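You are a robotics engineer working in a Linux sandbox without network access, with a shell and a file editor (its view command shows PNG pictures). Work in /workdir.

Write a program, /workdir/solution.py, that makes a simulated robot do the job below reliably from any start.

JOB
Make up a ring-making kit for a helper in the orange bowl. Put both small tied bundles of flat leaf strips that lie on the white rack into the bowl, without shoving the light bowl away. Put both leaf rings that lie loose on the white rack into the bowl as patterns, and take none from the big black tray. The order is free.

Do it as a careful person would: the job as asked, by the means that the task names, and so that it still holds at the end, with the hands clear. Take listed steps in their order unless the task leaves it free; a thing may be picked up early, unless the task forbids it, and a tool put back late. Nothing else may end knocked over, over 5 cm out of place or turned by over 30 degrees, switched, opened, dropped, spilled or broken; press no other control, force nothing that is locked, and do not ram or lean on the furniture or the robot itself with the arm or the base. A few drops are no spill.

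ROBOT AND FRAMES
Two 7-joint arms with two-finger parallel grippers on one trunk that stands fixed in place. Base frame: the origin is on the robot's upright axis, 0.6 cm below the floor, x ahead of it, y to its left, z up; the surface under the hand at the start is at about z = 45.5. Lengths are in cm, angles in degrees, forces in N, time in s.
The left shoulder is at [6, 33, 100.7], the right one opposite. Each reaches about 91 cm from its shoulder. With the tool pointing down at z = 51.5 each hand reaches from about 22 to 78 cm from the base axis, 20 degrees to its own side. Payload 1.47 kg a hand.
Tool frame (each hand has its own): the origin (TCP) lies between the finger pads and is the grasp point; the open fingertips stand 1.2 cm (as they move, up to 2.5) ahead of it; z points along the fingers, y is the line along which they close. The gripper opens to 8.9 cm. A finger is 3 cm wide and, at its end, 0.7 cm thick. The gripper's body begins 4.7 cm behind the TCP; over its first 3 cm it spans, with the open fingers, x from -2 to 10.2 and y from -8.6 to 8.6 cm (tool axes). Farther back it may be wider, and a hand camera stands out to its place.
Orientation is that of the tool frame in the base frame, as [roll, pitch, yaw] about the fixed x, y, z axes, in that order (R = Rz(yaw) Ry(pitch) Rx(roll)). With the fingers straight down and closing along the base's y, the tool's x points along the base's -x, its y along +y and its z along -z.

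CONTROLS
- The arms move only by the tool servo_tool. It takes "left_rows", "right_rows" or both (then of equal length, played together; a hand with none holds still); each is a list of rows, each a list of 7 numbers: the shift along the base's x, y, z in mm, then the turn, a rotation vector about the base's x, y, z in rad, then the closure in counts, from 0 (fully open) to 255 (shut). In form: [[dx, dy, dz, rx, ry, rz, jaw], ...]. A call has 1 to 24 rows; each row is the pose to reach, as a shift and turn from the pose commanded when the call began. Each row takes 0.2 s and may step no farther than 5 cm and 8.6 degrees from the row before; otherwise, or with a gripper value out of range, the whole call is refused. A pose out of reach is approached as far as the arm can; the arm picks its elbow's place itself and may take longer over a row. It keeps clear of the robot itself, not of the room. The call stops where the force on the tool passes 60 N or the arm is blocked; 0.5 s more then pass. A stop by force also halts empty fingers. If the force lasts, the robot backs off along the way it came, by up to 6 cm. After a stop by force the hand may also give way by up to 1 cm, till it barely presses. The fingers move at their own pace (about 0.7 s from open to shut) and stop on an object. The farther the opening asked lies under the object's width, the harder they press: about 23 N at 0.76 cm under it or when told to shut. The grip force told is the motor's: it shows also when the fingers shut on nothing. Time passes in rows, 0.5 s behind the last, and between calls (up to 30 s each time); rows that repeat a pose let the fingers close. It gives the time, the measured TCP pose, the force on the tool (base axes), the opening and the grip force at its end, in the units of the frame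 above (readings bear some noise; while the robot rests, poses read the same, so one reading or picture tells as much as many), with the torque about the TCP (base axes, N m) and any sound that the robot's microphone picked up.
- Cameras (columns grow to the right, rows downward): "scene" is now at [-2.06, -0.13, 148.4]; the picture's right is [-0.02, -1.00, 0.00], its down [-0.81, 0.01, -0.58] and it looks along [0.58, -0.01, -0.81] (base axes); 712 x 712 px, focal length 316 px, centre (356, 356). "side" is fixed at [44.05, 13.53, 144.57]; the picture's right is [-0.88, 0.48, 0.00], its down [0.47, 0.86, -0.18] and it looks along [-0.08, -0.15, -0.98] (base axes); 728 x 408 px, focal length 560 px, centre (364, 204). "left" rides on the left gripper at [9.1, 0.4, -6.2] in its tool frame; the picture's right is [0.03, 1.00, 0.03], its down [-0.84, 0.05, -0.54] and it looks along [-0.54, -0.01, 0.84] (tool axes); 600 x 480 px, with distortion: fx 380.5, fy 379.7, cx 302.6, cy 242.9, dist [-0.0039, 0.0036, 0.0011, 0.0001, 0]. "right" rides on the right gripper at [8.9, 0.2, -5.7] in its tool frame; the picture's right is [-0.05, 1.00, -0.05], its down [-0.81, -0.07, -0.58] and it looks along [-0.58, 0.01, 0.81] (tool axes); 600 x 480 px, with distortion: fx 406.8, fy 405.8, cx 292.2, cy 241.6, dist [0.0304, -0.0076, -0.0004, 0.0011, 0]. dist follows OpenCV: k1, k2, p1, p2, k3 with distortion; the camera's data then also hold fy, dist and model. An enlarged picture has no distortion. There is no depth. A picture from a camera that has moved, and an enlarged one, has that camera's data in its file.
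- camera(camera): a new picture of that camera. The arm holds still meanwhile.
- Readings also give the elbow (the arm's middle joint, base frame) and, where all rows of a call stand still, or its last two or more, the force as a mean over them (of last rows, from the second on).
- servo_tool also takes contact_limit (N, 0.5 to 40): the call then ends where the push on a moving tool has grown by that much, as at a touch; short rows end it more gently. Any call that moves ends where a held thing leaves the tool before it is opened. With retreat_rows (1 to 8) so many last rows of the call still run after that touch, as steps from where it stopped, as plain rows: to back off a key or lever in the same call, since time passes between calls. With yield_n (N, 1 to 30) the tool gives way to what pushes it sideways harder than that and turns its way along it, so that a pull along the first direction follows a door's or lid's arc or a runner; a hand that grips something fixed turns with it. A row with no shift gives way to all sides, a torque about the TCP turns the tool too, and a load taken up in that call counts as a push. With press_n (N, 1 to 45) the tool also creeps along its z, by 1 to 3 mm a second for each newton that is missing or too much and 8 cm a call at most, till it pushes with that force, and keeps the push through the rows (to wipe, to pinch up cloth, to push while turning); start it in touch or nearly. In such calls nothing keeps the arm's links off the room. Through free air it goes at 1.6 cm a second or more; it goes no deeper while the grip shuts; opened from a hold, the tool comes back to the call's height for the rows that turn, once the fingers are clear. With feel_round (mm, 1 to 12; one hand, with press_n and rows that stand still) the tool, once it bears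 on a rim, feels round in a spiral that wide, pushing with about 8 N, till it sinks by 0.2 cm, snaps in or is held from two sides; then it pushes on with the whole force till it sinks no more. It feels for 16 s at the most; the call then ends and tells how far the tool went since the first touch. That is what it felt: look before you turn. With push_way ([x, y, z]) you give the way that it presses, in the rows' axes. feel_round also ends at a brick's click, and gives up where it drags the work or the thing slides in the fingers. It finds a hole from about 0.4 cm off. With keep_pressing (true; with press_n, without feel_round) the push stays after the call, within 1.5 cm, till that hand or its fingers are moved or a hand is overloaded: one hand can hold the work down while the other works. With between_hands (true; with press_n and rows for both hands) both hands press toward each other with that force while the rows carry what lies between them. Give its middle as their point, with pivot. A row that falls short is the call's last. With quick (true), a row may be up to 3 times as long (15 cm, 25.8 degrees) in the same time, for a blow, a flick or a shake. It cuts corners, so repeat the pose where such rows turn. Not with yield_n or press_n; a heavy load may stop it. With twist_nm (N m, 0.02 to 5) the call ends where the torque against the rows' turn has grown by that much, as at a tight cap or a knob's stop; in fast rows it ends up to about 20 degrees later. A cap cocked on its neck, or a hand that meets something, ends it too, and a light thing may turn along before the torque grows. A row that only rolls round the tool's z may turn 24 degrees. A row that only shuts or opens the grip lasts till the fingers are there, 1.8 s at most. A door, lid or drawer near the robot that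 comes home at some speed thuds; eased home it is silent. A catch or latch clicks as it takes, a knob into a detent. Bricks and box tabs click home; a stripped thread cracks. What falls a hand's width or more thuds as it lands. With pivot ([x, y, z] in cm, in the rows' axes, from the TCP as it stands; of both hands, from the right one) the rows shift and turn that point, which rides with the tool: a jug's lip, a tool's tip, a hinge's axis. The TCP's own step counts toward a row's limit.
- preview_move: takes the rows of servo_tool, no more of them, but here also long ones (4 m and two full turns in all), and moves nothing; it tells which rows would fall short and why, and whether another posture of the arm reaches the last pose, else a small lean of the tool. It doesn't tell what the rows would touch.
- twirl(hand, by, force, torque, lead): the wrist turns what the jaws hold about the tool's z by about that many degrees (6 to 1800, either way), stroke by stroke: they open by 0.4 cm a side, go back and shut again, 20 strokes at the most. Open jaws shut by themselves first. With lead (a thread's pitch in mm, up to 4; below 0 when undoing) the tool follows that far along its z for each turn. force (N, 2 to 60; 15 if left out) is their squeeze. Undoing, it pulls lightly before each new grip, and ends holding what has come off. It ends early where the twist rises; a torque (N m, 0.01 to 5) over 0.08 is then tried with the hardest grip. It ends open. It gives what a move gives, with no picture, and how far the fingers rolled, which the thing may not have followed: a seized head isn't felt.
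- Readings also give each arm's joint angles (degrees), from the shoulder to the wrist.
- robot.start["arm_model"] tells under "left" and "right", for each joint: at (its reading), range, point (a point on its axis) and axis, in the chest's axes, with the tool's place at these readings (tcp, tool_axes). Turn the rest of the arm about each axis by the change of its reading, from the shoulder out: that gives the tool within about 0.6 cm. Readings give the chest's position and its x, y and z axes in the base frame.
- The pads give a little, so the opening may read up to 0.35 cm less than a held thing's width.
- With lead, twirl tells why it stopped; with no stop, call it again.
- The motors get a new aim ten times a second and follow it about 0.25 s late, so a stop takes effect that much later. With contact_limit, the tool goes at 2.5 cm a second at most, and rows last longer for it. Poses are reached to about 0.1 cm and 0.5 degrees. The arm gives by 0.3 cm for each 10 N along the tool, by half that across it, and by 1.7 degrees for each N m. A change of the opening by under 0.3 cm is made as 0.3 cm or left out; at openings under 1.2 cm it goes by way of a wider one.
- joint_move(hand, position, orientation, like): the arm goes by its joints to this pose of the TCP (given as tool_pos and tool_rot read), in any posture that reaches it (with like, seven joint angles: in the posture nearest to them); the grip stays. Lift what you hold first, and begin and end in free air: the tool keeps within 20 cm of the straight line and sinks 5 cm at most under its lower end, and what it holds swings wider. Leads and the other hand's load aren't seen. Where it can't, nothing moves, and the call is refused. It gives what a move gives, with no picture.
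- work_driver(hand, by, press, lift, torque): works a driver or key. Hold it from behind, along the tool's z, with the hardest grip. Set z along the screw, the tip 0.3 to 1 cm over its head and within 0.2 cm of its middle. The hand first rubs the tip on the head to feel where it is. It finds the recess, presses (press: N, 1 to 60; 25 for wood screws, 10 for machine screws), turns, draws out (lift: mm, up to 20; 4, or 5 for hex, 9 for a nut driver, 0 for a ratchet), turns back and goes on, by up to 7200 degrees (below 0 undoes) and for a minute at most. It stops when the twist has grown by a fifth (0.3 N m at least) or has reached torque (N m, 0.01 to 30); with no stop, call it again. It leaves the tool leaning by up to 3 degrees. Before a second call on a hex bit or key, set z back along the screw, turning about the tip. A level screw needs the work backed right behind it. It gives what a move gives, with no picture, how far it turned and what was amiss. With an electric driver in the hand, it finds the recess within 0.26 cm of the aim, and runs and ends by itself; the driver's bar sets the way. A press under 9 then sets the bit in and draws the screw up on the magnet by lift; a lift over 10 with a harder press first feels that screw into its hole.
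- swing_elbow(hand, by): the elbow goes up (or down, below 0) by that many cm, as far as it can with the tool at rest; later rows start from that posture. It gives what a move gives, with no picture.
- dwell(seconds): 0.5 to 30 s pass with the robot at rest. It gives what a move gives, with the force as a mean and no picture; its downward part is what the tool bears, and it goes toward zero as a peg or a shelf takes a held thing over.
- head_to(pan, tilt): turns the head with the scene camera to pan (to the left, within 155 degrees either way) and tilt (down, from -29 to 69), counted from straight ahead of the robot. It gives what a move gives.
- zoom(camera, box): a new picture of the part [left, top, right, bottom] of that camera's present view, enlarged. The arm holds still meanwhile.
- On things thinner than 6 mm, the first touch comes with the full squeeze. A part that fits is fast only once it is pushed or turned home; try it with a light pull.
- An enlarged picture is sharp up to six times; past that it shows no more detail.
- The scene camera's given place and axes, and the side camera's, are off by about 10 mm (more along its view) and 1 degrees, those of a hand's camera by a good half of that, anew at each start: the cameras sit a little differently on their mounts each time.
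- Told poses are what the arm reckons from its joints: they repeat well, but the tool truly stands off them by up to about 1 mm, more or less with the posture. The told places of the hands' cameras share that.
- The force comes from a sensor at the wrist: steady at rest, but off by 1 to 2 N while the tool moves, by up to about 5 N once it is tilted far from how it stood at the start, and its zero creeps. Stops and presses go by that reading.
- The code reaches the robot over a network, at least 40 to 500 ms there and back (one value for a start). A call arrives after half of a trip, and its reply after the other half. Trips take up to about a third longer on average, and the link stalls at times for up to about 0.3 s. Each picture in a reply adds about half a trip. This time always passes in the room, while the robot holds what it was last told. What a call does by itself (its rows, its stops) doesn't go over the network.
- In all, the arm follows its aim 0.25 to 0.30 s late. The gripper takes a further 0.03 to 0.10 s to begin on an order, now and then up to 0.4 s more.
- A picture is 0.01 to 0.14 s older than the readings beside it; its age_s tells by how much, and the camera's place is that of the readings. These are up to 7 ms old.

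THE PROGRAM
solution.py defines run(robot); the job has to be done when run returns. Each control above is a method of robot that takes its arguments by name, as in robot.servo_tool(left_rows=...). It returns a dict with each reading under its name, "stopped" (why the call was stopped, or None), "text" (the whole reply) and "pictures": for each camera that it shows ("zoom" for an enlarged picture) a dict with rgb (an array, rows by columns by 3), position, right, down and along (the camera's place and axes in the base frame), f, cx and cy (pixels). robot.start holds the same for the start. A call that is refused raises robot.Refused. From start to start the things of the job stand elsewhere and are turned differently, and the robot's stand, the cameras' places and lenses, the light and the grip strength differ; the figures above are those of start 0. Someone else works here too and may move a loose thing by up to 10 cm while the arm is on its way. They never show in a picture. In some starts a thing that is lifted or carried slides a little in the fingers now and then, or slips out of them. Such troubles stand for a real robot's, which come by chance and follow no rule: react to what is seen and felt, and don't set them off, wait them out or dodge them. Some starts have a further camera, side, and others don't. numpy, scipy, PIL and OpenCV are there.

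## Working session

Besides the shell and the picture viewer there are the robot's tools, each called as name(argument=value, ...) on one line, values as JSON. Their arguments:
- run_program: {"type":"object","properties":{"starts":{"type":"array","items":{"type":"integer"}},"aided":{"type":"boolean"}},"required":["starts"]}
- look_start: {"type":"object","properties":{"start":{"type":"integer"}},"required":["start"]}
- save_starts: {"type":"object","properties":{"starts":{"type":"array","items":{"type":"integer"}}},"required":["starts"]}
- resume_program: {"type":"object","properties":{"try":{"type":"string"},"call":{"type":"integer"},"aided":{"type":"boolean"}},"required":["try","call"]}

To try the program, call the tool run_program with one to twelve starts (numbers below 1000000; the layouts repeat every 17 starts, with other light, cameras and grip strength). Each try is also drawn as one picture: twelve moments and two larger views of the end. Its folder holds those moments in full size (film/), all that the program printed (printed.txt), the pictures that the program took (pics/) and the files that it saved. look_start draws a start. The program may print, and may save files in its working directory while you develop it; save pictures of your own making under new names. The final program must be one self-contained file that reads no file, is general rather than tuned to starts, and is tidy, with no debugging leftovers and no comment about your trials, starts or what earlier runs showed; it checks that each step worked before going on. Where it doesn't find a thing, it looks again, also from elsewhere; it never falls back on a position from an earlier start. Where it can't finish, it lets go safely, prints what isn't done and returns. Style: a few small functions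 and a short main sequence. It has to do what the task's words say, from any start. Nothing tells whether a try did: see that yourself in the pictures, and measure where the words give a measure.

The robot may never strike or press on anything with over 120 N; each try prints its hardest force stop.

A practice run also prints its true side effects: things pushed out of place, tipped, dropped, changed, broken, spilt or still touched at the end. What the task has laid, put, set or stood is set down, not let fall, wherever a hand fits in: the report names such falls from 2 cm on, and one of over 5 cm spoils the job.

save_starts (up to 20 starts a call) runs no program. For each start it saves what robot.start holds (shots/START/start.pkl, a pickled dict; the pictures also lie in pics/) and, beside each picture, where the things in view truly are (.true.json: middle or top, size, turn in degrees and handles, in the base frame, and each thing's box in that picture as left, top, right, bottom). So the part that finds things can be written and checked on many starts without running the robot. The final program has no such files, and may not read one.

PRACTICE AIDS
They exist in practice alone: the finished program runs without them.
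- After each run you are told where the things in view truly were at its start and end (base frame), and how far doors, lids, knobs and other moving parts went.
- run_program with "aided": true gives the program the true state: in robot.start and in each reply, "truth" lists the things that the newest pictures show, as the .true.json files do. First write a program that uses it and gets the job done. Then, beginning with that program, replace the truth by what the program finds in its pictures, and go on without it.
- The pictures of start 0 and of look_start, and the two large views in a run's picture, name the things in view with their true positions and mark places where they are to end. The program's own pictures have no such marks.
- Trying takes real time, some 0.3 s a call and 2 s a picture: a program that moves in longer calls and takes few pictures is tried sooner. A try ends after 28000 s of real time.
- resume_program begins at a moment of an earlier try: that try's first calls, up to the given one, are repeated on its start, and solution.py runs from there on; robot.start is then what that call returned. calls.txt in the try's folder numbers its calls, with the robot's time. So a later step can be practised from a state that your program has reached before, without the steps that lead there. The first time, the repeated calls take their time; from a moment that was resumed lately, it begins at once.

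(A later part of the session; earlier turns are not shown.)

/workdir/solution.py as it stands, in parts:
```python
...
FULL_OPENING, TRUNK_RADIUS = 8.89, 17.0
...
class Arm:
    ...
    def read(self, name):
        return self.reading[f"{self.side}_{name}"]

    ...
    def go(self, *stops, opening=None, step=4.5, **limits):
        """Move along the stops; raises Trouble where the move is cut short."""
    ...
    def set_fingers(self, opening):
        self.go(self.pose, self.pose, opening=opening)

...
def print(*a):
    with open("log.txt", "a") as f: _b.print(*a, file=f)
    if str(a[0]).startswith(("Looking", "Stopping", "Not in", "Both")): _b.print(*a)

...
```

```bash
cd /workdir && cp dev/final_v1.py solution.py && grep -v "^preview\|^bowl now" runs/025_start106/log.txt | sed -n 14,120p | cut -c1-260
```

```text
  #31 t38 r [ 62.1 -15.6  72.3  66.3  -5.9  29.2] err 0.15 [-13  42  30 117  30   5 -90] F [0.2, 0.9, 0.9] open 8.87 0.0 
  #34 t41 r [ 59.9 -25.9  71.6  81.1  -6.1  38.8] err 0.07 [ -43   49   42  118   25   21 -119] F [-0.8, 1.1, 0.6] open 8.87 0.0 
support [21070  1551    59    25    15     0     0     0     0     0     0     0     0     0]
   (weak ring [25.  23.9 41.6] [33. 90.  0.] 0.46 )
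   (weak ring [54.4 -0.8 41.9] [-2. 90.  0.] 0.46 )
SITE right floor 39.93 bowl [39.36 11.22 45.75] 9.15 rim [ 37.7 -16.5  47.3] 265.5 mount [-0.02 -0.07  0.47  0.51 -0.05 -0.54]
   ring [ 67.91 -11.91  41.48] [-10.   0.   0.] 0.9 [3.69 3.69 3.09]
   ring [54.63 -9.3  41.46] [6. 0. 0.] 0.82 [3.66 3.66 3.06]
   bundle [41.37 -8.68 41.15] [177.   0.   0.] 0.93 [15.38  3.34  2.43]
   bundle [40.28 -2.45 41.15] [172.   0.   0.] 0.88 [15.38  3.34  2.43]
plan [ 67.2 -12.4  43.9  50.4  -6.   18. ] cost 1.67 strain 0.74 twist 32.0
grip clearance [1.48 1.64 1.92 2.05] opening 5.19 shift 0.0
  #38 t61 r [ 63.7 -14.6  56.2  50.4  -6.   18. ] err 0.14 [ 17  66   5  96  40   1 -73] F [-0.1, 1.3, 0.3] open 5.19 0.1 
close look #40 ring [ 67.89 -11.81  41.48] [-19.   0.   0.] score 0.74 err [-0.01 -0.01 -0.22] yaw -93.0 tilt 3
  #41 t66 r [ 65.4 -13.4  50.1  50.4  -6.   18. ] err 0.03 [ 20  79   2  81  38   2 -69] F [0.0, 0.7, 0.8] open 5.19 0.1 
close look #43 ring [ 67.83 -11.87  41.48] [-4.  0.  0.] score 0.80 err [-0.07 -0.07 -0.22] yaw -93.0 tilt 3
  #44 t69 r [ 66.2 -12.9  47.   50.4  -6.   18. ] err 0.06 [ 21  86   1  71  40   5 -70] F [0.0, 1.0, 0.3] open 5.19 0.0 
close look #46 ring [ 67.82 -11.86  41.48] [-7.  0.  0.] score 0.85 err [-0.08 -0.06 -0.22] yaw -93.0 tilt 3
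  #47 t72 r [ 67.1 -12.3  43.9  50.4  -6.   18. ] err 0.05 [ 22  95  -2  59  38   9 -65] F [-0.4, 1.3, 0.5] open 5.19 0.1 
  #48 t74 r [ 67.2 -12.3  43.9  50.6  -5.9  18.2] err 0.04 [ 22  95  -2  59  38   9 -65] F [0.0, 1.3, 0.7] open 3.39 4.0 stopped in row 2 (right hand): the held thing left the tool; the commanded pose is now the measured one
  #49 t75 r [ 67.2 -12.3  43.9  50.6  -5.9  18.2] err 0.01 [ 22  95  -2  59  38   9 -65] F [-0.3, 1.3, 0.6] open 3.36 2.0 
  #50 t77 r [ 64.8 -13.9  52.2  50.6  -5.9  18.2] err 0.04 [ 18  74   4  87  40   1 -73] F [0.1, 1.3, 0.6] open 3.36 1.5 
lifted #52 tcp [ 64.72 -13.88  52.21] | ring [65.5, -13.3, 49.9] yaw -93.0 tilt 3 z [48.2, 51.6]
plan [ 38.9  13.3  45.2 125.6  -5.9  18.2] cost 0.44 strain 0.02 twist 71.0
release [-0.76  2.85 -3.22] [68.  0.  0.] toward 153.0 clear [1.68]
  #54 t83 r [ 38.9  13.3  52.5 125.6  -5.9  18.2] err 0.05 [  37   70   17   96   18    6 -102] F [0.2, 0.1, 0.7] open 3.36 2.4 
over bowl #56 tcp [38.87 13.32 52.5 ] | bowl [39.5, 11.3, 43.0] yaw -106.0 tilt 0 z [40.0, 45.9] | ring [38.5, 14.2, 50.2] yaw -18.0 tilt 3 z [48.5, 51.9]
  #57 t86 r [ 38.9  13.4  52.5 125.6  -5.9  18.2] err 0.06 [  37   70   17   97   18    6 -102] F [0.1, 0.0, 0.6] open 3.36 1.8 
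  #58 t89 r [ 38.9  13.4  45.2 125.6  -5.9  18.2] err 0.14 [  38   84   16   84   15    6 -102] F [0.2, 0.0, 0.7] open 3.36 2.0 
lowered #60 tcp [38.96 13.44 45.28] | bowl [39.5, 11.3, 43.0] yaw -106.0 tilt 0 z [40.0, 45.9] | ring [38.6, 14.3, 43.0] yaw -18.0 tilt 4 z [41.3, 44.7]
  #61 t92 r [ 39.   13.4  45.3 125.6  -5.6  18. ] err 0.00 [  38   84   16   84   15    6 -102] F [0.2, -0.2, 0.7] open 4.41 0.0 
  #62 t94 r [ 39.4  12.2  49.1 125.6  -5.6  18. ] err 0.19 [  36   76   16   92   18    6 -105] F [-0.1, 0.3, 0.6] open 4.41 0.0 
  #63 t95 r [ 40.4   9.7  57.2 125.5  -5.7  18. ] err 0.21 [  31   61   18  107   18    7 -105] F [-0.3, 0.5, 0.1] open 4.41 0.1 
  #64 t97 r [ 38.7   9.8  70.1 160.5  -3.4  11.6] err 0.10 [  34   40   16  110    4   32 -118] F [0.1, -0.5, 0.1] open 8.87 0.1 
  #67 t100 r [ 49.7   7.2  67.8 141.5   7.3  34.6] err 0.03 [  21   65   17   71   16   65 -118] F [0.0, -1.5, 0.4] open 8.87 0.0 
in bowl #69 ring [38.91 13.83 42.54] [76.  0.  0.] score 0.91 err [0.01 0.03 0.34] yaw -16.0 tilt 0
plan [54.6 -9.3 43.2 36.3  0.   0. ] cost 0.0 strain 0.0 twist 10.0
grip clearance [2.38 2.7  2.7  2.7 ] opening 4.91 shift 0.0
  #71 t109 r [54.6 -9.3 56.2 36.3  0.   0. ] err 0.04 [ 45  63 -18  98  39  25 -36] F [0.0, 0.3, 0.1] open 4.87 0.0 
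close look #73 ring [54.48 -9.22 41.46] [7. 0. 0.] score 0.88 err [-0.12 -0.12 -0.14] yaw -106.0 tilt 3
  #74 t113 r [54.5 -9.2 49.7 36.3  0.   0. ] err 0.10 [ 43  74 -15  90  41  22 -37] F [-0.6, 0.2, 0.1] open 4.87 0.0 
close look #76 ring [54.43 -9.22 41.46] [18.  0.  0.] score 0.93 err [-0.17 -0.12 -0.14] yaw -106.0 tilt 3
  #77 t117 r [54.4 -9.2 46.5 36.3  0.   0. ] err 0.05 [ 41  79 -13  85  41  21 -36] F [0.0, 0.3, 0.2] open 4.87 0.1 
close look #79 ring [54.4  -9.26 41.46] [10.  0.  0.] score 0.92 err [-0.2  -0.16 -0.14] yaw -106.0 tilt 3
  #80 t120 r [54.4 -9.3 43.2 36.3  0.   0. ] err 0.03 [ 40  85 -13  79  40  20 -36] F [0.1, 0.1, 0.3] open 4.87 0.1 
  #81 t122 r [54.4 -9.3 43.2 36.3 -0.1  0.4] err 0.12 [ 40  85 -13  79  40  20 -35] F [0.2, 0.7, 0.3] open 3.28 2.0 stopped in row 2 (right hand): the held thing left the tool; the commanded pose is now the measured one
  #82 t122 r [54.4 -9.2 43.3 36.3 -0.1  0.3] err 0.03 [ 40  85 -13  79  40  20 -35] F [0.0, 0.1, 0.1] open 3.28 1.7 
  #83 t124 r [54.4 -9.2 51.6 36.3 -0.1  0.3] err 0.02 [ 42  70 -14  94  39  21 -36] F [0.2, 0.6, 0.0] open 3.28 1.2 
lifted #85 tcp [54.37 -9.2  51.55] | ring [54.6, -9.0, 49.9] yaw -107.0 tilt 0 z [48.3, 51.4]
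plan [36.6 10.3 44.5 36.3 -0.1  0.3] cost 1.48 strain 0.13 twist -18.0
release [-2.73 -1.05 -3.25] [10.  0.  0.] toward 153.0 clear [0.88]
  #87 t130 r [36.6 10.3 51.8 36.3 -0.1  0.3] err 0.07 [ 73  69 -16  96  44  21 -11] F [0.2, 0.4, 0.1] open 3.28 0.9 
over bowl #89 tcp [36.63 10.25 51.88] | bowl [39.5, 11.3, 43.0] yaw -106.0 tilt 0 z [40.0, 45.9] | ring [36.8, 10.4, 50.2] yaw -107.0 tilt 0 z [48.7, 51.8] | ring [38.9, 13.8, 42.2] yaw -16.0 tilt 0 z [40.7, 43.8]
  #90 t132 r [36.6 10.4 51.8 36.3 -0.1  0.3] err 0.08 [ 73  70 -16  95  44  21 -11] F [0.0, 0.6, 0.0] open 3.28 1.2 
  #91 t136 r [36.6 10.4 44.5 36.3 -0.1  0.3] err 0.09 [ 71  82 -14  83  45  20 -10] F [-0.2, 0.3, 0.0] open 3.28 1.8 
lowered #93 tcp [36.63 10.44 44.58] | bowl [39.5, 11.3, 43.0] yaw -106.0 tilt 0 z [40.0, 45.9] | ring [36.8, 10.6, 42.9] yaw -107.0 tilt 0 z [41.4, 44.5] | ring [38.9, 13.8, 42.2] yaw -16.0 tilt 0 z [40.7, 43.8]
  #94 t138 r [36.6 10.4 44.6 36.3 -0.1  0.3] err 0.00 [ 71  82 -14  83  45  20 -10] F [-0.3, 0.2, 0.3] open 4.35 0.0 
  #95 t140 r [36.6 10.4 48.6 36.3 -0.1  0.3] err 0.12 [ 72  75 -15  91  44  20 -11] F [-0.4, 0.8, 0.1] open 4.35 0.1 
  #96 t141 r [36.5 10.4 56.5 36.3 -0.1  0.3] err 0.11 [ 76  62 -19 101  44  24 -11] F [-0.3, 0.4, 0.1] open 4.35 0.1 
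  #97 t146 r [ 38.7   9.9  70.1 160.6  -3.4  11.6] err 0.05 [  39   40   11  110    9   33 -121] F [-0.6, 0.0, 0.1] open 8.87 0.0 
  #100 t149 r [ 49.7   7.3  67.8 141.6   7.3  34.7] err 0.17 [  23   64   14   72   19   65 -119] F [0.1, -0.7, -0.1] open 8.87 0.0 
in bowl #102 ring [36.97 10.57 42.51] [-5.  0.  0.] score 0.83 err [0.07 0.07 0.31] yaw -108.0 tilt 0
in bowl #102 ring [38.89 13.72 42.54] [86.  0.  0.] score 0.87 err [-0.01 -0.08  0.34] yaw -16.0 tilt 0
plan [ 43.3  -2.9  43.1 172.    0.   12. ] cost 1.29 strain 0.08 twist 133.0
grip clearance [1.14 1.58 1.96 2.46] opening 4.59 shift -2.7
  #104 t155 r [ 46.   -3.3  55.8 172.    0.   12. ] err 0.10 [  27   60    7  102    3   28 -144] F [0.3, 0.0, 0.4] open 4.61 0.0 
close look #106 bundle [40.38 -2.46 41.15] [172.   0.   0.] score 0.92 err [-0.02 -0.16 -0.15] yaw -9.0 tilt 0
  #107 t160 r [ 44.8  -3.1  49.5 172.    0.   12. ] err 0.09 [  29   70    6   96    4   24 -144] F [-0.2, -0.1, 0.2] open 4.61 0.2 
close look #109 bundle [40.2  -2.42 41.15] [172.   0.   0.] score 0.91 err [-0.2  -0.12 -0.15] yaw -9.0 tilt 0
  #110 t163 r [ 43.9  -2.9  46.3 172.    0.   12. ] err 0.04 [  30   75    6   93    3   21 -144] F [-0.3, 0.0, 0.2] open 4.61 0.1 
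close look #112 bundle [40.1  -2.41 41.15] [172.   0.   0.] score 0.90 err [-0.3  -0.11 -0.15] yaw -9.0 tilt 0
  #113 t166 r [ 43.1  -2.8  43.1 172.    0.   12. ] err 0.10 [  30   81    7   88    3   20 -143] F [-0.7, -0.1, 0.5] open 4.61 0.1 
  #114 t168 r [ 43.1  -2.8  43.  172.2   0.1  11.9] err 0.09 [  30   80    7   88    3   20 -143] F [-0.2, -0.3, 0.2] open 3.19 28.0 
  #115 t169 r [ 44.9  -3.   51.4 172.2   0.   11.9] err 0.12 [  29   66    6   99    4   24 -144] F [-0.5, 0.1, -0.6] open 3.19 27.8 
   hold 0.68 [ 0.2 -0.  -1.1] [-0.  0.  0.]
lifted #117 tcp [44.95 -3.03 51.39] | ndle [42.1, -2.6, 49.5] yaw -8.0 tilt 1 z [48.2, 50.9]
plan [ 40.7   8.3  46.9 168.   -0.   25.9] cost 2.48 strain 0.17 twist 118.0
release [-2.14 -2.27 -0.23] [168.   0.  14.] toward 153.0 clear [1.6]
  #119 t174 r [ 40.7   8.3  52.7 168.   -0.   25.9] err 0.06 [  32   75   14   78    9   45 -138] F [0.0, -1.0, -0.1] open 3.16 27.4 
over bowl #121 tcp [40.69  8.27 52.67] | bowl [39.5, 11.3, 43.0] yaw -106.0 tilt 0 z [40.0, 45.9] | ndle [37.5, 9.0, 51.2] yaw -12.0 tilt 9 z [48.7, 53.7] | ring [36.9, 10.5, 42.2] yaw -108.0 tilt 0 z [40.7, 43.8] | ring [38.9, 13.8, 42.2] yaw -16.0 tilt 0 z [
   hold 0.93 [-0.1  0.  -1.2] [ 1.  0. -1.]
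  #122 t176 r [ 40.7   8.4  52.7 168.   -0.   25.9] err 0.02 [  32   75   14   78    9   45 -138] F [-0.3, -1.0, -0.3] open 3.16 27.6 
  #123 t180 r [ 40.7   8.4  46.9 168.   -0.   25.9] err 0.17 [  33   86   14   67    8   45 -138] F [-0.5, -0.4, -0.3] open 3.16 28.0 stopped in row 2 (right hand): the force on the tool changed by as much as was asked; the commanded pose now lies on the row's
lowered #125 tcp [40.72  8.38 47.05] | bowl [39.3, 10.3, 43.4] yaw -115.0 tilt 6 z [39.1, 47.7] | ndle [37.5, 9.1, 45.6] yaw -12.0 tilt 9 z [43.1, 48.1] | ring [36.6, 10.1, 42.3] yaw -117.0 tilt 6 z [40.5, 44.2] | ring [39.2, 12.8, 42.7] yaw -26.0 tilt 6 z [40
  #126 t182 r [ 40.7   8.4  47.  168.1  -0.1  26. ] err 0.01 [  33   86   14   67    8   45 -138] F [-0.4, -0.7, -0.1] open 4.09 0.0 
  #127 t184 r [ 42.4   8.   50.7 168.1  -0.1  26. ] err 0.09 [  32   80   14   70    7   48 -138] F [-0.1, -0.7, 0.4] open 4.09 0.0 
  #128 t185 r [ 46.3   7.2  58.9 168.1   0.   26. ] err 0.06 [  28   71   14   73    6   55 -137] F [-0.1, -1.0, 0.0] open 4.09 0.0 
  #129 t187 r [ 38.8   9.8  70.1 160.5  -3.4  11.6] err 0.09 [  38   40   12  110    8   33 -120] F [0.2, 0.1, 0.7] open 8.87 0.0 
  #132 t190 r [ 49.7   7.2  67.8 141.5   7.3  34.6] err 0.06 [  24   64   13   71   20   66 -119] F [-0.1, -0.4, 0.5] open 8.87 0.0 
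in bowl #134 bundle [37.91  9.13 44.55] [169.   0.  15.] score 0.92 err [-0.09 -0.07 -0.65] yaw -12.0 tilt 17
plan [ 41.4  -8.6  43.  176.6   3.    0. ] cost 0.27 strain 0.16 twist 142.0
grip clearance [1.7  2.76 3.82 4.8 ] opening 4.71 shift 0.0
  #136 t196 r [ 41.4  -7.9  56.  176.6   3.    0. ] err 0.14 [  37   52   -2  123   -7    6 -134] F [0.0, 0.3, 0.3] open 4.67 0.0 
close look #138 bundle [41.2  -8.68 41.15] [176.   0.   0.] score 0.95 err [-0.3  -0.08 -0.15] yaw -4.0 tilt 0
  #139 t201 r [ 41.2  -8.2  49.5 176.6   3.    0. ] err 0.08 [  37   64   -2  116   -8    2 -132] F [0.0, 0.4, 0.2] open 4.67 0.1 
close look #141 bundle [41.27 -8.67 41.15] [176.   0.   0.] score 0.94 err [-0.23 -0.07 -0.15] yaw -4.0 tilt 0
  #142 t204 r [ 41.3  -8.4  46.2 176.6   3.    0. ] err 0.05 [  37   70   -2  111   -8    1 -132] F [-0.3, 0.1, 0.4] open 4.67 0.0 
close look #144 bundle [41.18 -8.64 41.15] [177.   0.   0.] score 0.93 err [-0.32 -0.04 -0.15] yaw -4.0 tilt 0
  #145 t208 r [ 41.2  -8.5  43.  176.6   3.    0. ] err 0.08 [  38   77   -2  106   -5    0 -134] F [-0.4, 0.6, 0.5] open 4.67 0.1 
  #146 t209 r [ 41.2  -8.5  43.  176.5   3.   -0. ] err 0.02 [  38   76   -2  106   -5    0 -134] F [-0.5, 0.5, 0.3] open 3.31 27.4 
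  #147 t211 r [ 41.3  -8.1  51.3 176.5   3.   -0. ] err 0.11 [  38   61   -2  118   -7    3 -133] F [-0.3, 0.0, 0.3] open 3.31 28.1 
   hold 0.91 [ 0.1 -0.3 -0.3] [-1.  0. -0.]
lifted #149 tcp [41.26 -8.05 51.26] | ndle [41.5, -8.2, 49.5] yaw -4.0 tilt 0 z [48.3, 50.8]
plan [ 38.9  13.8  48.1 167.7   2.9  15. ] cost 5.25 strain 0.15 twist 113.0
release [-1.3   3.66  0.33] [167.   0.  15.] toward 152.0 clear [0.84]
  #151 t216 r [ 38.9  13.8  53.4 167.7   2.9  15. ] err 0.11 [  44   73    9   77    5   40 -124] F [-0.1, 0.1, -0.2] open 3.16 27.9 
over bowl #153 tcp [38.92 13.76 53.53] | ndle [38.5, 13.7, 51.1] yaw -13.0 tilt 16 z [47.7, 54.5] | bowl [39.7, 10.2, 43.0] yaw -116.0 tilt 0 z [40.0, 45.9] | ndle [38.0, 9.2, 45.2] yaw -12.0 tilt 17 z [41.7, 48.7] | ring [36.8, 10.3, 42.2] yaw -111.0 tilt 0 z
```

```bash
cd /workdir && cat > dev/stub.py <<'EOF'
def run(robot):
    s = robot.start
    print({k: s[k] for k in s if k.startswith("right_") and k.split("_")[1] in ("opening", "grip", "tool", "wrist")}, s.get("stopped"))
EOF
cp dev/stub.py solution.py
```

```text
(no output)
```

resume_program(try="024_start106", call=61)

```text
start 106: the program ran to its end; ended at 94 s after 0 calls; force stops 0; side effects: none; picture: runs/026_start106/film.png
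truly, at the start (base frame, cm): fresh strip bundle middle [41.5, -8.6, 41.3], turned -4.0 degrees; orange bowl middle [39.5, 11.3, 43.0], turned -106.0 degrees; fresh strip bundle middle [40.4, -2.3, 41.3], turned -9.0 degrees; leaf ring middle [54.6, -9.1, 41.6], turned -106.0 degrees; leaf ring middle [67.9, -11.8, 41.7], turned -93.0 degrees; leaf ring middle [43.9, -28.7, 48.0], turned 2.0 degrees; leaf ring middle [48.8, -24.0, 46.7], turned 170.0 degrees; leaf strip middle [62.9, 14.1, 48.4], turned -91.0 degrees; leaf strip middle [66.0, 11.8, 50.9], turned -124.0 degrees; leaf ring middle [44.1, -24.2, 45.9], turned 62.0 degrees; leaf ring middle [42.0, -35.1, 48.8], turned -164.0 degrees; leaf ring middle [46.8, -26.5, 44.8], turned 19.0 degrees; leaf ring middle [52.0, -26.7, 45.1], turned 39.0 degrees; leaf ring middle [49.0, -35.0, 47.1], turned 166.0 degrees; leaf strip middle [64.0, 22.5, 48.4], turned -84.0 degrees; leaf strip middle [66.6, 23.9, 50.6], turned -89.0 degrees
truly, at the end (base frame, cm): fresh strip bundle middle [41.5, -8.6, 41.3], turned -4.0 degrees; orange bowl middle [39.5, 11.3, 43.0], turned -106.0 degrees; fresh strip bundle middle [40.4, -2.3, 41.3], turned -9.0 degrees; leaf ring middle [54.6, -9.1, 41.6], turned -106.0 degrees; leaf ring middle [38.7, 13.7, 42.2], turned -8.0 degrees; cabbage seedling middle [41.5, 26.5, 45.3], turned -93.0 degrees; long-leaved seedling middle [28.8, 25.2, 44.3], turned -93.0 degrees; long-leaved seedling middle [46.5, 25.5, 48.5], turned -93.0 degrees; cabbage seedling middle [51.3, 25.4, 48.5], turned -93.0 degrees; leaf strip middle [62.9, 14.1, 48.4], turned -91.0 degrees; cabbage seedling middle [51.6, 23.2, 46.3], turned -93.0 degrees; cabbage seedling middle [43.4, 30.0, 47.4],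 turned -93.0 degrees; leaf strip middle [57.1, -1.0, 40.4], turned 8.0 degrees; leaf strip middle [58.2, 0.2, 40.2], turned -1.0 degrees; leaf strip middle [59.1, 0.5, 40.8], turned 5.0 degrees; leaf strip middle [66.0, 11.8, 50.9], turned -124.0 degrees
{'right_tool_pos': [40.02, 9.36, 57.21], 'right_tool_rot': [173.7, -17.7, 126.9], 'right_wrist_force': [0.3, 0.4, 0.6], 'right_opening': 4.41, 'right_grip_force': 0.2} None
```

resume_program(try="024_start106", call=83)

```text
start 106: the program ran to its end; ended at 123 s after 0 calls; force stops 0; side effects: stray ring broken; stray ring is still touched; picture: runs/027_start106/film.png
truly, at the start (base frame, cm): fresh strip bundle middle [41.5, -8.6, 41.3], turned -4.0 degrees; orange bowl middle [39.5, 11.3, 43.0], turned -106.0 degrees; fresh strip bundle middle [40.4, -2.3, 41.3], turned -9.0 degrees; leaf ring middle [54.6, -9.1, 41.6], turned -106.0 degrees; leaf ring middle [67.9, -11.8, 41.7], turned -93.0 degrees; leaf ring middle [43.9, -28.7, 48.0], turned 2.0 degrees; leaf ring middle [48.8, -24.0, 46.7], turned 170.0 degrees; leaf strip middle [62.9, 14.1, 48.4], turned -91.0 degrees; leaf strip middle [66.0, 11.8, 50.9], turned -124.0 degrees; leaf ring middle [44.1, -24.2, 45.9], turned 62.0 degrees; leaf ring middle [42.0, -35.1, 48.8], turned -164.0 degrees; leaf ring middle [46.8, -26.5, 44.8], turned 19.0 degrees; leaf ring middle [52.0, -26.7, 45.1], turned 39.0 degrees; leaf ring middle [49.0, -35.0, 47.1], turned 166.0 degrees; leaf strip middle [64.0, 22.5, 48.4], turned -84.0 degrees; leaf strip middle [66.6, 23.9, 50.6], turned -89.0 degrees
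truly, at the end (base frame, cm): fresh strip bundle middle [41.5, -8.6, 41.3], turned -4.0 degrees; orange bowl middle [39.5, 11.3, 43.0], turned -106.0 degrees; fresh strip bundle middle [40.4, -2.3, 41.3], turned -9.0 degrees; leaf ring middle [54.6, -9.3, 49.8], turned -105.0 degrees; leaf ring middle [38.7, 13.7, 42.2], turned -8.0 degrees; rib offcut middle [59.0, -15.2, 40.1], turned 20.0 degrees; leaf strip middle [57.1, -1.0, 40.4], turned 8.0 degrees; leaf ring middle [55.8, -22.0, 44.6], turned 86.0 degrees; leaf strip middle [63.3, -12.5, 40.1], turned -22.0 degrees; leaf strip middle [59.1, 0.5, 40.8], turned 5.0 degrees; leaf strip middle [58.2, 0.2, 40.2], turned -1.0 degrees; leaf ring middle [49.9, -22.1, 43.8], turned -139.0 degrees; leaf ring middle [48.8, -24.0, 46.7], turned 170.0 degrees; leaf strip middle [65.1, -2.6, 41.0], turned -34.0 degrees; leaf ring middle [45.7, -21.3, 44.0], turned -121.0 degrees; leaf ring middle [52.6, -23.6, 41.8], turned -6.0 degrees
{'right_tool_pos': [54.64, -9.52, 51.49], 'right_tool_rot': [179.9, -0.5, 105.1], 'right_wrist_force': [0.4, 0.9, 0.5], 'right_opening': 3.28, 'right_grip_force': 0.1} None
```

resume_program(try="024_start106", call=80)

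```text
start 106: the program ran to its end; ended at 120 s after 0 calls; force stops 0; side effects: stray ring broken; stray ring is still touched; picture: runs/028_start106/film.png
truly, at the start (base frame, cm): fresh strip bundle middle [41.5, -8.6, 41.3], turned -4.0 degrees; orange bowl middle [39.5, 11.3, 43.0], turned -106.0 degrees; fresh strip bundle middle [40.4, -2.3, 41.3], turned -9.0 degrees; leaf ring middle [54.6, -9.1, 41.6], turned -106.0 degrees; leaf ring middle [67.9, -11.8, 41.7], turned -93.0 degrees; leaf ring middle [43.9, -28.7, 48.0], turned 2.0 degrees; leaf ring middle [48.8, -24.0, 46.7], turned 170.0 degrees; leaf strip middle [62.9, 14.1, 48.4], turned -91.0 degrees; leaf strip middle [66.0, 11.8, 50.9], turned -124.0 degrees; leaf ring middle [44.1, -24.2, 45.9], turned 62.0 degrees; leaf ring middle [42.0, -35.1, 48.8], turned -164.0 degrees; leaf ring middle [46.8, -26.5, 44.8], turned 19.0 degrees; leaf ring middle [52.0, -26.7, 45.1], turned 39.0 degrees; leaf ring middle [49.0, -35.0, 47.1], turned 166.0 degrees; leaf strip middle [64.0, 22.5, 48.4], turned -84.0 degrees; leaf strip middle [66.6, 23.9, 50.6], turned -89.0 degrees
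truly, at the end (base frame, cm): fresh strip bundle middle [41.5, -8.6, 41.3], turned -4.0 degrees; orange bowl middle [39.5, 11.3, 43.0], turned -106.0 degrees; fresh strip bundle middle [40.4, -2.3, 41.3], turned -9.0 degrees; leaf ring middle [54.6, -9.2, 41.5], turned -105.0 degrees; leaf ring middle [38.7, 13.7, 42.2], turned -8.0 degrees; leaf strip middle [57.1, -1.0, 40.4], turned 8.0 degrees; leaf strip middle [63.3, -12.5, 40.1], turned -22.0 degrees; leaf strip middle [58.2, 0.2, 40.2], turned -1.0 degrees; leaf strip middle [59.1, 0.5, 40.8], turned 5.0 degrees; leaf ring middle [55.8, -22.0, 44.6], turned 86.0 degrees; leaf strip middle [65.1, -2.6, 41.0], turned -34.0 degrees; leaf ring middle [49.9, -22.1, 43.8], turned -139.0 degrees; leaf strip middle [68.3, -7.3, 40.1], turned -8.0 degrees; leaf ring middle [52.6, -23.6, 41.8], turned -6.0 degrees; leaf ring middle [45.7, -21.3, 44.0], turned -121.0 degrees; leaf ring middle [56.6, -24.3, 41.8], turned -7.0 degrees
{'right_tool_pos': [54.63, -9.42, 43.25], 'right_tool_rot': [179.9, -0.5, 105.1], 'right_wrist_force': [0.1, 0.1, -0.1], 'right_opening': 3.28, 'right_grip_force': 0.1} None
```

resume_program(try="024_start106", call=78)

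```text
start 106: the program ran to its end; ended at 117 s after 0 calls; force stops 0; side effects: the hand isn't clear of bench bundle; picture: runs/029_start106/film.png
truly, at the start (base frame, cm): fresh strip bundle middle [41.5, -8.6, 41.3], turned -4.0 degrees; orange bowl middle [39.5, 11.3, 43.0], turned -106.0 degrees; fresh strip bundle middle [40.4, -2.3, 41.3], turned -9.0 degrees; leaf ring middle [54.6, -9.1, 41.6], turned -106.0 degrees; leaf ring middle [67.9, -11.8, 41.7], turned -93.0 degrees; leaf ring middle [43.9, -28.7, 48.0], turned 2.0 degrees; leaf ring middle [48.8, -24.0, 46.7], turned 170.0 degrees; leaf strip middle [62.9, 14.1, 48.4], turned -91.0 degrees; leaf strip middle [66.0, 11.8, 50.9], turned -124.0 degrees; leaf ring middle [44.1, -24.2, 45.9], turned 62.0 degrees; leaf ring middle [42.0, -35.1, 48.8], turned -164.0 degrees; leaf ring middle [46.8, -26.5, 44.8], turned 19.0 degrees; leaf ring middle [52.0, -26.7, 45.1], turned 39.0 degrees; leaf ring middle [49.0, -35.0, 47.1], turned 166.0 degrees; leaf strip middle [64.0, 22.5, 48.4], turned -84.0 degrees; leaf strip middle [66.6, 23.9, 50.6], turned -89.0 degrees
truly, at the end (base frame, cm): fresh strip bundle middle [41.5, -8.6, 41.3], turned -4.0 degrees; orange bowl middle [39.5, 11.3, 43.0], turned -106.0 degrees; fresh strip bundle middle [40.4, -2.3, 41.3], turned -9.0 degrees; leaf ring middle [54.6, -9.1, 41.6], turned -106.0 degrees; leaf ring middle [38.7, 13.7, 42.2], turned -8.0 degrees; rib offcut middle [59.0, -15.2, 40.1], turned 20.0 degrees; leaf strip middle [57.1, -1.0, 40.4], turned 8.0 degrees; leaf strip middle [63.2, -12.5, 40.1], turned -22.0 degrees; leaf strip middle [58.2, 0.2, 40.2], turned -1.0 degrees; leaf strip middle [59.1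, 0.5, 40.8], turned 5.0 degrees; leaf ring middle [55.8, -22.0, 44.6], turned 86.0 degrees; leaf strip middle [65.1, -2.6, 41.0], turned -34.0 degrees; leaf ring middle [49.9, -22.1, 43.8], turned -139.0 degrees; leaf strip middle [68.3, -7.3, 40.1], turned -8.0 degrees; leaf ring middle [52.6, -23.6, 41.8], turned -6.0 degrees; leaf ring middle [45.7, -21.3, 44.0], turned -121.0 degrees
{'right_tool_pos': [54.6, -9.44, 43.17], 'right_tool_rot': [179.9, -0.5, 105.1], 'right_wrist_force': [0.1, 0.4, -0.2], 'right_opening': 4.87, 'right_grip_force': 0.2} None
```

```bash
cd /workdir && cat > dev/exp_close.py <<'EOF'


def run(robot):
    arm = Arm(robot, "right")
    arm.asked_opening = 4.9
    base = arm.pose
    base[:2] = [54.6, -9.2]
    rng = np.random.default_rng(1)
    out = []
    for k in range(CYCLES):
        pose = base + [*rng.uniform(-0.2, 0.2, 2), 0, -90 * k / CYCLES, 0, 0]
        arm.go(pose, pose)
        res = close(robot, arm)
        fs = []
        for _ in range(2):
            arm.reading = robot.dwell(seconds=0.5); fs.append(arm.read("grip_force"))
        out.append("%s %.2f %s" % (res, arm.read("opening"), "/".join(map(str, fs))))
        arm.set_fingers(4.9)
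    print("; ".join(out))


def jaw_rows(openings):
    return [[0, 0, 0, 0, 0, 0, 255 * (1 - o / FULL_OPENING)] for o in openings]
EOF
cat dev/final_v1.py dev/exp_close.py > solution.py; cat >> solution.py <<'EOF'
CYCLES = 24
def close(robot, arm):
    r = robot.servo_tool(right_rows=jaw_rows([4.22, 3.9, 3.58, 3.26, 3.26]))
    return ("L" if r["stopped"] else "-") + str(r["right_grip_force"])
EOF
```

```text
(no output)
```

resume_program(try="024_start106", call=78)

```text
start 106: the program ran to its end; ended at 263 s after 120 calls; force stops 0; side effects: the hand isn't clear of stray ring; picture: runs/030_start106/film.png
truly, at the start (base frame, cm): fresh strip bundle middle [41.5, -8.6, 41.3], turned -4.0 degrees; orange bowl middle [39.5, 11.3, 43.0], turned -106.0 degrees; fresh strip bundle middle [40.4, -2.3, 41.3], turned -9.0 degrees; leaf ring middle [54.6, -9.1, 41.6], turned -106.0 degrees; leaf ring middle [67.9, -11.8, 41.7], turned -93.0 degrees; leaf ring middle [43.9, -28.7, 48.0], turned 2.0 degrees; leaf ring middle [48.8, -24.0, 46.7], turned 170.0 degrees; leaf strip middle [62.9, 14.1, 48.4], turned -91.0 degrees; leaf strip middle [66.0, 11.8, 50.9], turned -124.0 degrees; leaf ring middle [44.1, -24.2, 45.9], turned 62.0 degrees; leaf ring middle [42.0, -35.1, 48.8], turned -164.0 degrees; leaf ring middle [46.8, -26.5, 44.8], turned 19.0 degrees; leaf ring middle [52.0, -26.7, 45.1], turned 39.0 degrees; leaf ring middle [49.0, -35.0, 47.1], turned 166.0 degrees; leaf strip middle [64.0, 22.5, 48.4], turned -84.0 degrees; leaf strip middle [66.6, 23.9, 50.6], turned -89.0 degrees
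truly, at the end (base frame, cm): fresh strip bundle middle [41.5, -8.6, 41.3], turned -4.0 degrees; orange bowl middle [39.5, 11.3, 43.0], turned -106.0 degrees; fresh strip bundle middle [40.4, -2.3, 41.3], turned -9.0 degrees; leaf ring middle [55.0, -9.0, 41.5], turned -113.0 degrees; leaf ring middle [38.7, 13.7, 42.2], turned -8.0 degrees; rib offcut middle [59.0, -15.2, 40.1], turned 20.0 degrees; leaf strip middle [57.1, -1.0, 40.4], turned 8.0 degrees; leaf strip middle [63.6, -12.5, 40.1], turned -23.0 degrees; leaf strip middle [58.2, 0.2, 40.2], turned -1.0 degrees; leaf strip middle [59.1, 0.5, 40.8], turned 5.0 degrees; leaf strip middle [65.1, -2.6, 41.0], turned -34.0 degrees; leaf ring middle [49.9, -22.1, 43.8], turned -139.0 degrees; leaf strip middle [68.3, -7.3, 40.1], turned -8.0 degrees; leaf ring middle [45.7, -21.3, 44.0], turned -121.0 degrees; leaf strip middle [66.7, 0.9, 41.3], turned 3.0 degrees; leaf strip middle [68.4, -1.3, 40.3], turned -11.0 degrees
L1.3 3.28 0.5/1.4; -0.7 3.28 1.1/0.6; -0.6 3.28 0.4/0.3; -1.4 3.31 0.7/0.9; L0.1 3.31 0.7/0.8; -1.0 3.28 1.0/1.3; -1.1 3.28 1.2/1.2; -1.1 3.25 1.7/1.8; -1.7 3.25 1.8/2.0; L0.7 3.28 0.7/1.5; -1.1 3.28 0.4/0.5; -0.5 3.28 0.7/0.6; -0.1 3.28 0.8/0.6; -1.0 3.28 0.9/0.6; -0.1 3.25 0.1/0.1; -0.3 3.28 0.5/0.7; -0.5 3.28 0.3/1.2; -1.1 3.28 0.5/0.8; -1.7 3.25 1.5/1.4; L1.2 3.28 1.2/0.8; -2.1 3.25 2.0/1.9; L1.8 3.31 0.8/1.1; -3.0 3.25 2.5/2.3; -2.7 3.25 2.2/2.2
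```

```bash
cd /workdir && cat dev/final_v1.py dev/exp_close.py > solution.py; cat >> solution.py <<'EOF'
CYCLES = 24
def close(robot, arm):
    r = robot.servo_tool(right_rows=jaw_rows([3.26, 3.26]))
    return ("L" if r["stopped"] else "-") + str(r["right_grip_force"])
EOF
```

```text
(no output)
```

resume_program(try="024_start106", call=78)

```text
start 106: the program ran to its end; ended at 250 s after 120 calls; force stops 0; side effects: the hand isn't clear of stray ring; picture: runs/031_start106/film.png
truly, at the start (base frame, cm): fresh strip bundle middle [41.5, -8.6, 41.3], turned -4.0 degrees; orange bowl middle [39.5, 11.3, 43.0], turned -106.0 degrees; fresh strip bundle middle [40.4, -2.3, 41.3], turned -9.0 degrees; leaf ring middle [54.6, -9.1, 41.6], turned -106.0 degrees; leaf ring middle [67.9, -11.8, 41.7], turned -93.0 degrees; leaf ring middle [43.9, -28.7, 48.0], turned 2.0 degrees; leaf ring middle [48.8, -24.0, 46.7], turned 170.0 degrees; leaf strip middle [62.9, 14.1, 48.4], turned -91.0 degrees; leaf strip middle [66.0, 11.8, 50.9], turned -124.0 degrees; leaf ring middle [44.1, -24.2, 45.9], turned 62.0 degrees; leaf ring middle [42.0, -35.1, 48.8], turned -164.0 degrees; leaf ring middle [46.8, -26.5, 44.8], turned 19.0 degrees; leaf ring middle [52.0, -26.7, 45.1], turned 39.0 degrees; leaf ring middle [49.0, -35.0, 47.1], turned 166.0 degrees; leaf strip middle [64.0, 22.5, 48.4], turned -84.0 degrees; leaf strip middle [66.6, 23.9, 50.6], turned -89.0 degrees
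truly, at the end (base frame, cm): fresh strip bundle middle [41.5, -8.6, 41.3], turned -4.0 degrees; orange bowl middle [39.5, 11.3, 43.0], turned -106.0 degrees; fresh strip bundle middle [40.4, -2.3, 41.3], turned -9.0 degrees; leaf ring middle [54.8, -9.0, 41.5], turned -117.0 degrees; leaf ring middle [38.7, 13.7, 42.2], turned -8.0 degrees; rib offcut middle [59.0, -15.2, 40.1], turned 20.0 degrees; leaf strip middle [57.1, -1.0, 40.4], turned 8.0 degrees; leaf strip middle [63.7, -12.6, 40.1], turned -22.0 degrees; leaf strip middle [58.2, 0.2, 40.2], turned -1.0 degrees; leaf strip middle [59.1, 0.5, 40.8], turned 5.0 degrees; leaf strip middle [65.1, -2.6, 41.0], turned -34.0 degrees; leaf ring middle [49.9, -22.1, 43.8], turned -139.0 degrees; leaf strip middle [68.3, -7.3, 40.1], turned -8.0 degrees; leaf ring middle [45.7, -21.3, 44.0], turned -121.0 degrees; leaf strip middle [66.7, 0.9, 41.3], turned 3.0 degrees; leaf strip middle [68.4, -1.3, 40.3], turned -11.0 degrees
L3.7 3.28 1.8/1.2; -1.1 3.19 1.3/1.5; -1.2 3.31 0.5/0.9; L0.0 3.31 0.3/1.0; -0.6 3.28 0.8/1.6; -1.6 3.25 1.7/1.6; -1.4 3.25 1.8/1.5; -0.9 3.31 1.6/1.7; L0.9 3.31 0.4/0.4; -1.3 3.28 0.9/1.0; -1.2 3.28 0.5/0.6; L0.0 3.25 0.8/1.3; -0.7 3.31 0.0/0.9; -0.7 3.28 0.3/0.1; -0.0 3.28 0.1/0.2; -0.1 3.28 0.1/0.0; -0.6 3.28 0.8/0.3; -0.2 3.31 0.4/0.7; L0.7 3.31 0.6/0.5; -1.8 3.25 2.0/1.4; -2.0 3.28 2.0/1.9; -1.4 3.31 1.5/1.5; L0.8 3.31 0.8/0.6; -1.8 3.28 1.9/1.4
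```

```bash
cd /workdir && cat > dev/exp_one.py <<'EOF'
def jaw_rows(openings):
    return [[0, 0, 0, 0, 0, 0, 255 * (1 - o / 8.89)] for o in openings]
def run(robot):
    t = robot.start["clock"]
    for call in CALLS:
        r = robot.servo_tool(right_rows=jaw_rows(call)) if call else robot.dwell(seconds=0.5)
        print(call, "%.1fs" % (r["clock"] - t), r["right_opening"], r["right_grip_force"], r["right_wrist_force"], (r["stopped"] or "")[:60]); t = r["clock"]
EOF
cp dev/exp_one.py solution.py; echo "CALLS = [[3.26, 3.26], [3.26, 3.26], None, None]" >> solution.py
```

```text
(no output)
```

resume_program(try="024_start106", call=78)

```text
start 106: the program ran to its end; ended at 122 s after 4 calls; force stops 0; side effects: stray ring broken; stray ring is still touched; picture: runs/032_start106/film.png
truly, at the start (base frame, cm): fresh strip bundle middle [41.5, -8.6, 41.3], turned -4.0 degrees; orange bowl middle [39.5, 11.3, 43.0], turned -106.0 degrees; fresh strip bundle middle [40.4, -2.3, 41.3], turned -9.0 degrees; leaf ring middle [54.6, -9.1, 41.6], turned -106.0 degrees; leaf ring middle [67.9, -11.8, 41.7], turned -93.0 degrees; leaf ring middle [43.9, -28.7, 48.0], turned 2.0 degrees; leaf ring middle [48.8, -24.0, 46.7], turned 170.0 degrees; leaf strip middle [62.9, 14.1, 48.4], turned -91.0 degrees; leaf strip middle [66.0, 11.8, 50.9], turned -124.0 degrees; leaf ring middle [44.1, -24.2, 45.9], turned 62.0 degrees; leaf ring middle [42.0, -35.1, 48.8], turned -164.0 degrees; leaf ring middle [46.8, -26.5, 44.8], turned 19.0 degrees; leaf ring middle [52.0, -26.7, 45.1], turned 39.0 degrees; leaf ring middle [49.0, -35.0, 47.1], turned 166.0 degrees; leaf strip middle [64.0, 22.5, 48.4], turned -84.0 degrees; leaf strip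 middle [66.6, 23.9, 50.6], turned -89.0 degrees
truly, at the end (base frame, cm): fresh strip bundle middle [41.5, -8.6, 41.3], turned -4.0 degrees; orange bowl middle [39.5, 11.3, 43.0], turned -106.0 degrees; fresh strip bundle middle [40.4, -2.3, 41.3], turned -9.0 degrees; leaf ring middle [54.6, -9.2, 41.5], turned -105.0 degrees; leaf ring middle [38.7, 13.7, 42.2], turned -8.0 degrees; leaf strip middle [57.1, -1.0, 40.4], turned 8.0 degrees; leaf strip middle [63.3, -12.5, 40.1], turned -22.0 degrees; leaf strip middle [58.2, 0.2, 40.2], turned -1.0 degrees; leaf strip middle [59.1, 0.5, 40.8], turned 5.0 degrees; leaf ring middle [55.8, -22.0, 44.6], turned 86.0 degrees; leaf strip middle [65.1, -2.6, 41.0], turned -34.0 degrees; leaf ring middle [49.9, -22.1, 43.8], turned -139.0 degrees; leaf strip middle [68.3, -7.3, 40.1], turned -8.0 degrees; leaf ring middle [45.7, -21.3, 44.0], turned -121.0 degrees; leaf ring middle [56.6, -24.3, 41.8], turned -7.0 degrees; leaf strip middle [66.7, 0.9, 41.3], turned 3.0 degrees
[3.26, 3.26] 2.0s 3.25 0.0 [0.0, 0.4, 0.0] stopped in row 2 (right hand): the held thing left the tool;
[3.26, 3.26] 1.0s 3.28 0.4 [0.1, 0.1, -0.1] 
None 1.0s 3.28 0.1 [0.0, 0.2, -0.1] 
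None 1.1s 3.28 0.8 [-0.2, 0.2, -0.2]
```

```bash
cd /workdir && cp dev/exp_one.py solution.py; echo "CALLS = [[3.9, 3.9], [3.58, 3.58], None, [3.26, 3.26], None, None]" >> solution.py
```

```text
(no output)
```

resume_program(try="024_start106", call=78)

```text
start 106: the program ran to its end; ended at 123 s after 6 calls; force stops 0; side effects: stray ring is still touched; picture: runs/033_start106/film.png
truly, at the start (base frame, cm): fresh strip bundle middle [41.5, -8.6, 41.3], turned -4.0 degrees; orange bowl middle [39.5, 11.3, 43.0], turned -106.0 degrees; fresh strip bundle middle [40.4, -2.3, 41.3], turned -9.0 degrees; leaf ring middle [54.6, -9.1, 41.6], turned -106.0 degrees; leaf ring middle [67.9, -11.8, 41.7], turned -93.0 degrees; leaf ring middle [43.9, -28.7, 48.0], turned 2.0 degrees; leaf ring middle [48.8, -24.0, 46.7], turned 170.0 degrees; leaf strip middle [62.9, 14.1, 48.4], turned -91.0 degrees; leaf strip middle [66.0, 11.8, 50.9], turned -124.0 degrees; leaf ring middle [44.1, -24.2, 45.9], turned 62.0 degrees; leaf ring middle [42.0, -35.1, 48.8], turned -164.0 degrees; leaf ring middle [46.8, -26.5, 44.8], turned 19.0 degrees; leaf ring middle [52.0, -26.7, 45.1], turned 39.0 degrees; leaf ring middle [49.0, -35.0, 47.1], turned 166.0 degrees; leaf strip middle [64.0, 22.5, 48.4], turned -84.0 degrees; leaf strip middle [66.6, 23.9, 50.6], turned -89.0 degrees
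truly, at the end (base frame, cm): fresh strip bundle middle [41.5, -8.6, 41.3], turned -4.0 degrees; orange bowl middle [39.5, 11.3, 43.0], turned -106.0 degrees; fresh strip bundle middle [40.4, -2.3, 41.3], turned -9.0 degrees; leaf ring middle [54.6, -9.2, 41.6], turned -106.0 degrees; leaf ring middle [38.7, 13.7, 42.2], turned -8.0 degrees; leaf strip middle [57.1, -1.0, 40.4], turned 8.0 degrees; leaf strip middle [63.3, -12.5, 40.1], turned -22.0 degrees; leaf strip middle [58.2, 0.2, 40.2], turned -1.0 degrees; leaf strip middle [59.1, 0.5, 40.8], turned 5.0 degrees; leaf ring middle [55.8, -22.0, 44.6], turned 86.0 degrees; leaf strip middle [65.1, -2.6, 41.0], turned -34.0 degrees; leaf ring middle [49.9, -22.1, 43.8], turned -139.0 degrees; leaf strip middle [68.3, -7.3, 40.1], turned -8.0 degrees; leaf ring middle [45.7, -21.3, 44.0], turned -121.0 degrees; leaf ring middle [56.6, -24.3, 41.8], turned -7.0 degrees; leaf strip middle [66.7, 0.9, 41.3], turned 3.0 degrees
[3.9, 3.9] 1.2s 3.89 0.0 [0.0, 0.3, 0.0] 
[3.58, 3.58] 0.9s 3.6 0.6 [0.0, 0.3, 0.0] 
None 1.1s 3.6 0.0 [0.0, 0.3, 0.0] 
[3.26, 3.26] 1.4s 3.31 0.7 [0.0, 0.4, -0.1] stopped in row 2 (right hand): the held thing left the tool;
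None 1.0s 3.31 0.6 [0.1, 0.3, 0.0] 
None 1.1s 3.31 0.9 [-0.1, 0.2, -0.1]
```

```bash
cd /workdir && cat > solution.py <<'EOF'
import numpy as np, cv2
def jaw_rows(openings):
    return [[0, 0, 0, 0, 0, 0, 255 * (1 - o / 8.89)] for o in openings]
def run(robot):
    ims = []
    def shot():
        r = robot.camera(camera="right"); ims.append(r["pictures"]["right"]["rgb"][180:480, 150:450])
        return [t for t in r["truth"] if t["name"] == "leaf ring" and abs(t["centre"][0] - 54.6) + abs(t["centre"][1] + 9.1) < 2]
    print(shot())
    r = robot.servo_tool(right_rows=jaw_rows([3.26, 3.26])); print(r["text"][:700], list(r))
    print(shot())
    robot.servo_tool(right_rows=jaw_rows([4.9, 4.9])); robot.dwell(seconds=2)
    print(shot())
    cv2.imwrite("three.png", cv2.resize(np.hstack(ims), None, fx=1.6, fy=1.6)[..., ::-1])
EOF
```

```text
(no output)
```

resume_program(try="024_start106", call=78, aided=true)

```text
start 106: the program ran to its end; ended at 122 s after 6 calls; force stops 0; side effects: the hand isn't clear of bench bundle; picture: runs/034_start106/film.png
truly, at the start (base frame, cm): fresh strip bundle middle [41.5, -8.6, 41.3], turned -4.0 degrees; orange bowl middle [39.5, 11.3, 43.0], turned -106.0 degrees; fresh strip bundle middle [40.4, -2.3, 41.3], turned -9.0 degrees; leaf ring middle [54.6, -9.1, 41.6], turned -106.0 degrees; leaf ring middle [67.9, -11.8, 41.7], turned -93.0 degrees; leaf ring middle [43.9, -28.7, 48.0], turned 2.0 degrees; leaf ring middle [48.8, -24.0, 46.7], turned 170.0 degrees; leaf strip middle [62.9, 14.1, 48.4], turned -91.0 degrees; leaf strip middle [66.0, 11.8, 50.9], turned -124.0 degrees; leaf ring middle [44.1, -24.2, 45.9], turned 62.0 degrees; leaf ring middle [42.0, -35.1, 48.8], turned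 -164.0 degrees; leaf ring middle [46.8, -26.5, 44.8], turned 19.0 degrees; leaf ring middle [52.0, -26.7, 45.1], turned 39.0 degrees; leaf ring middle [49.0, -35.0, 47.1], turned 166.0 degrees; leaf strip middle [64.0, 22.5, 48.4], turned -84.0 degrees; leaf strip middle [66.6, 23.9, 50.6], turned -89.0 degrees
truly, at the end (base frame, cm): fresh strip bundle middle [41.5, -8.6, 41.3], turned -4.0 degrees; orange bowl middle [39.5, 11.3, 43.0], turned -106.0 degrees; fresh strip bundle middle [40.4, -2.3, 41.3], turned -9.0 degrees; leaf ring middle [54.6, -9.2, 41.5], turned -105.0 degrees; leaf ring middle [38.7, 13.7, 42.2], turned -8.0 degrees; rib offcut middle [59.0, -15.2, 40.1], turned 20.0 degrees; leaf strip middle [57.1, -1.0, 40.4], turned 8.0 degrees; leaf strip middle [63.3, -12.5, 40.1], turned -22.0 degrees; leaf strip middle [58.2, 0.2, 40.2], turned -1.0 degrees; leaf strip middle [59.1, 0.5, 40.8], turned 5.0 degrees; leaf ring middle [55.8, -22.0, 44.6], turned 86.0 degrees; leaf strip middle [65.1, -2.6, 41.0], turned -34.0 degrees; leaf ring middle [49.9, -22.1, 43.8], turned -139.0 degrees; leaf strip middle [68.3, -7.3, 40.1], turned -8.0 degrees; leaf ring middle [45.7, -21.3, 44.0], turned -121.0 degrees; leaf ring middle [56.6, -24.3, 41.8], turned -7.0 degrees
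[{'name': 'leaf ring', 'centre': [54.6, -9.1, 41.6], 'size': [3.8, 3.6, 3.1], 'yaw': -106.0, 'tilt': 3, 'foot_top_z': [40.0, 43.3]}]
clock: 118.3
left_tool_pos: [42.01, 45.03, 85.02]
left_tool_rot: [180.0, 0.1, -100.1]
left_wrist_force: [0.0, 0.0, 0.2]
left_mean force: [0.03, -0.01, 0.16]
left_moment: [0.0, 0.0, 0.0]
left_opening: 8.87
left_grip_force: 0.1
left_joint angles: [-18.2, -6.3, -0.2, 145.3, -0.1, 41.0, -118.4]
left_elbow: [7.9, 33.6, 130.4]
right_tool_pos: [54.61, -9.42, 43.24]
right_tool_rot: [179.9, -0.5, 105.1]
right_wrist_force: [-0.1, 0.1, -0.1]
right_mean force: [-0.16, 0.36, 0.03]
right_moment: [-0.02, -0.02, -0.01]
right_opening: 3.36
right_grip_force: 3.4
right_joint angles: [31.7, 83.9, -4.9, 80.3, 19.2, 16.5, -92.4]
right_elbow: [31.51, -17.81, 98.62]
right joints allow a turn about the tool's z of:  ['stopped', 'text', 'clock', 'left_tool_pos', 'left_tool_rot', 'left_wrist_force', 'left_mean force', 'left_moment', 'left_opening', 'left_grip_force', 'left_joint angles', 'left_elbow', 'right_tool_pos', 'right_tool_rot', 'right_wrist_force', 'right_mean force', 'right_moment', 'right_opening', 'right_grip_force', 'right_joint angles', 'right_elbow', "right joints allow a turn about the tool's z of", 'chest position', 'chest axes', 'head pan, tilt', 'stopped in row 2 (right hand)', 'truth', 'pictures']
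[{'name': 'leaf ring', 'centre': [54.6, -9.2, 41.5], 'size': [3.8, 3.6, 3.1], 'yaw': -105.0, 'tilt': 0, 'foot_top_z': [40.0, 43.1]}]
[{'name': 'leaf ring', 'centre': [54.6, -9.2, 41.5], 'size': [3.8, 3.6, 3.1], 'yaw': -105.0, 'tilt': 0, 'foot_top_z': [40.0, 43.1]}]
```

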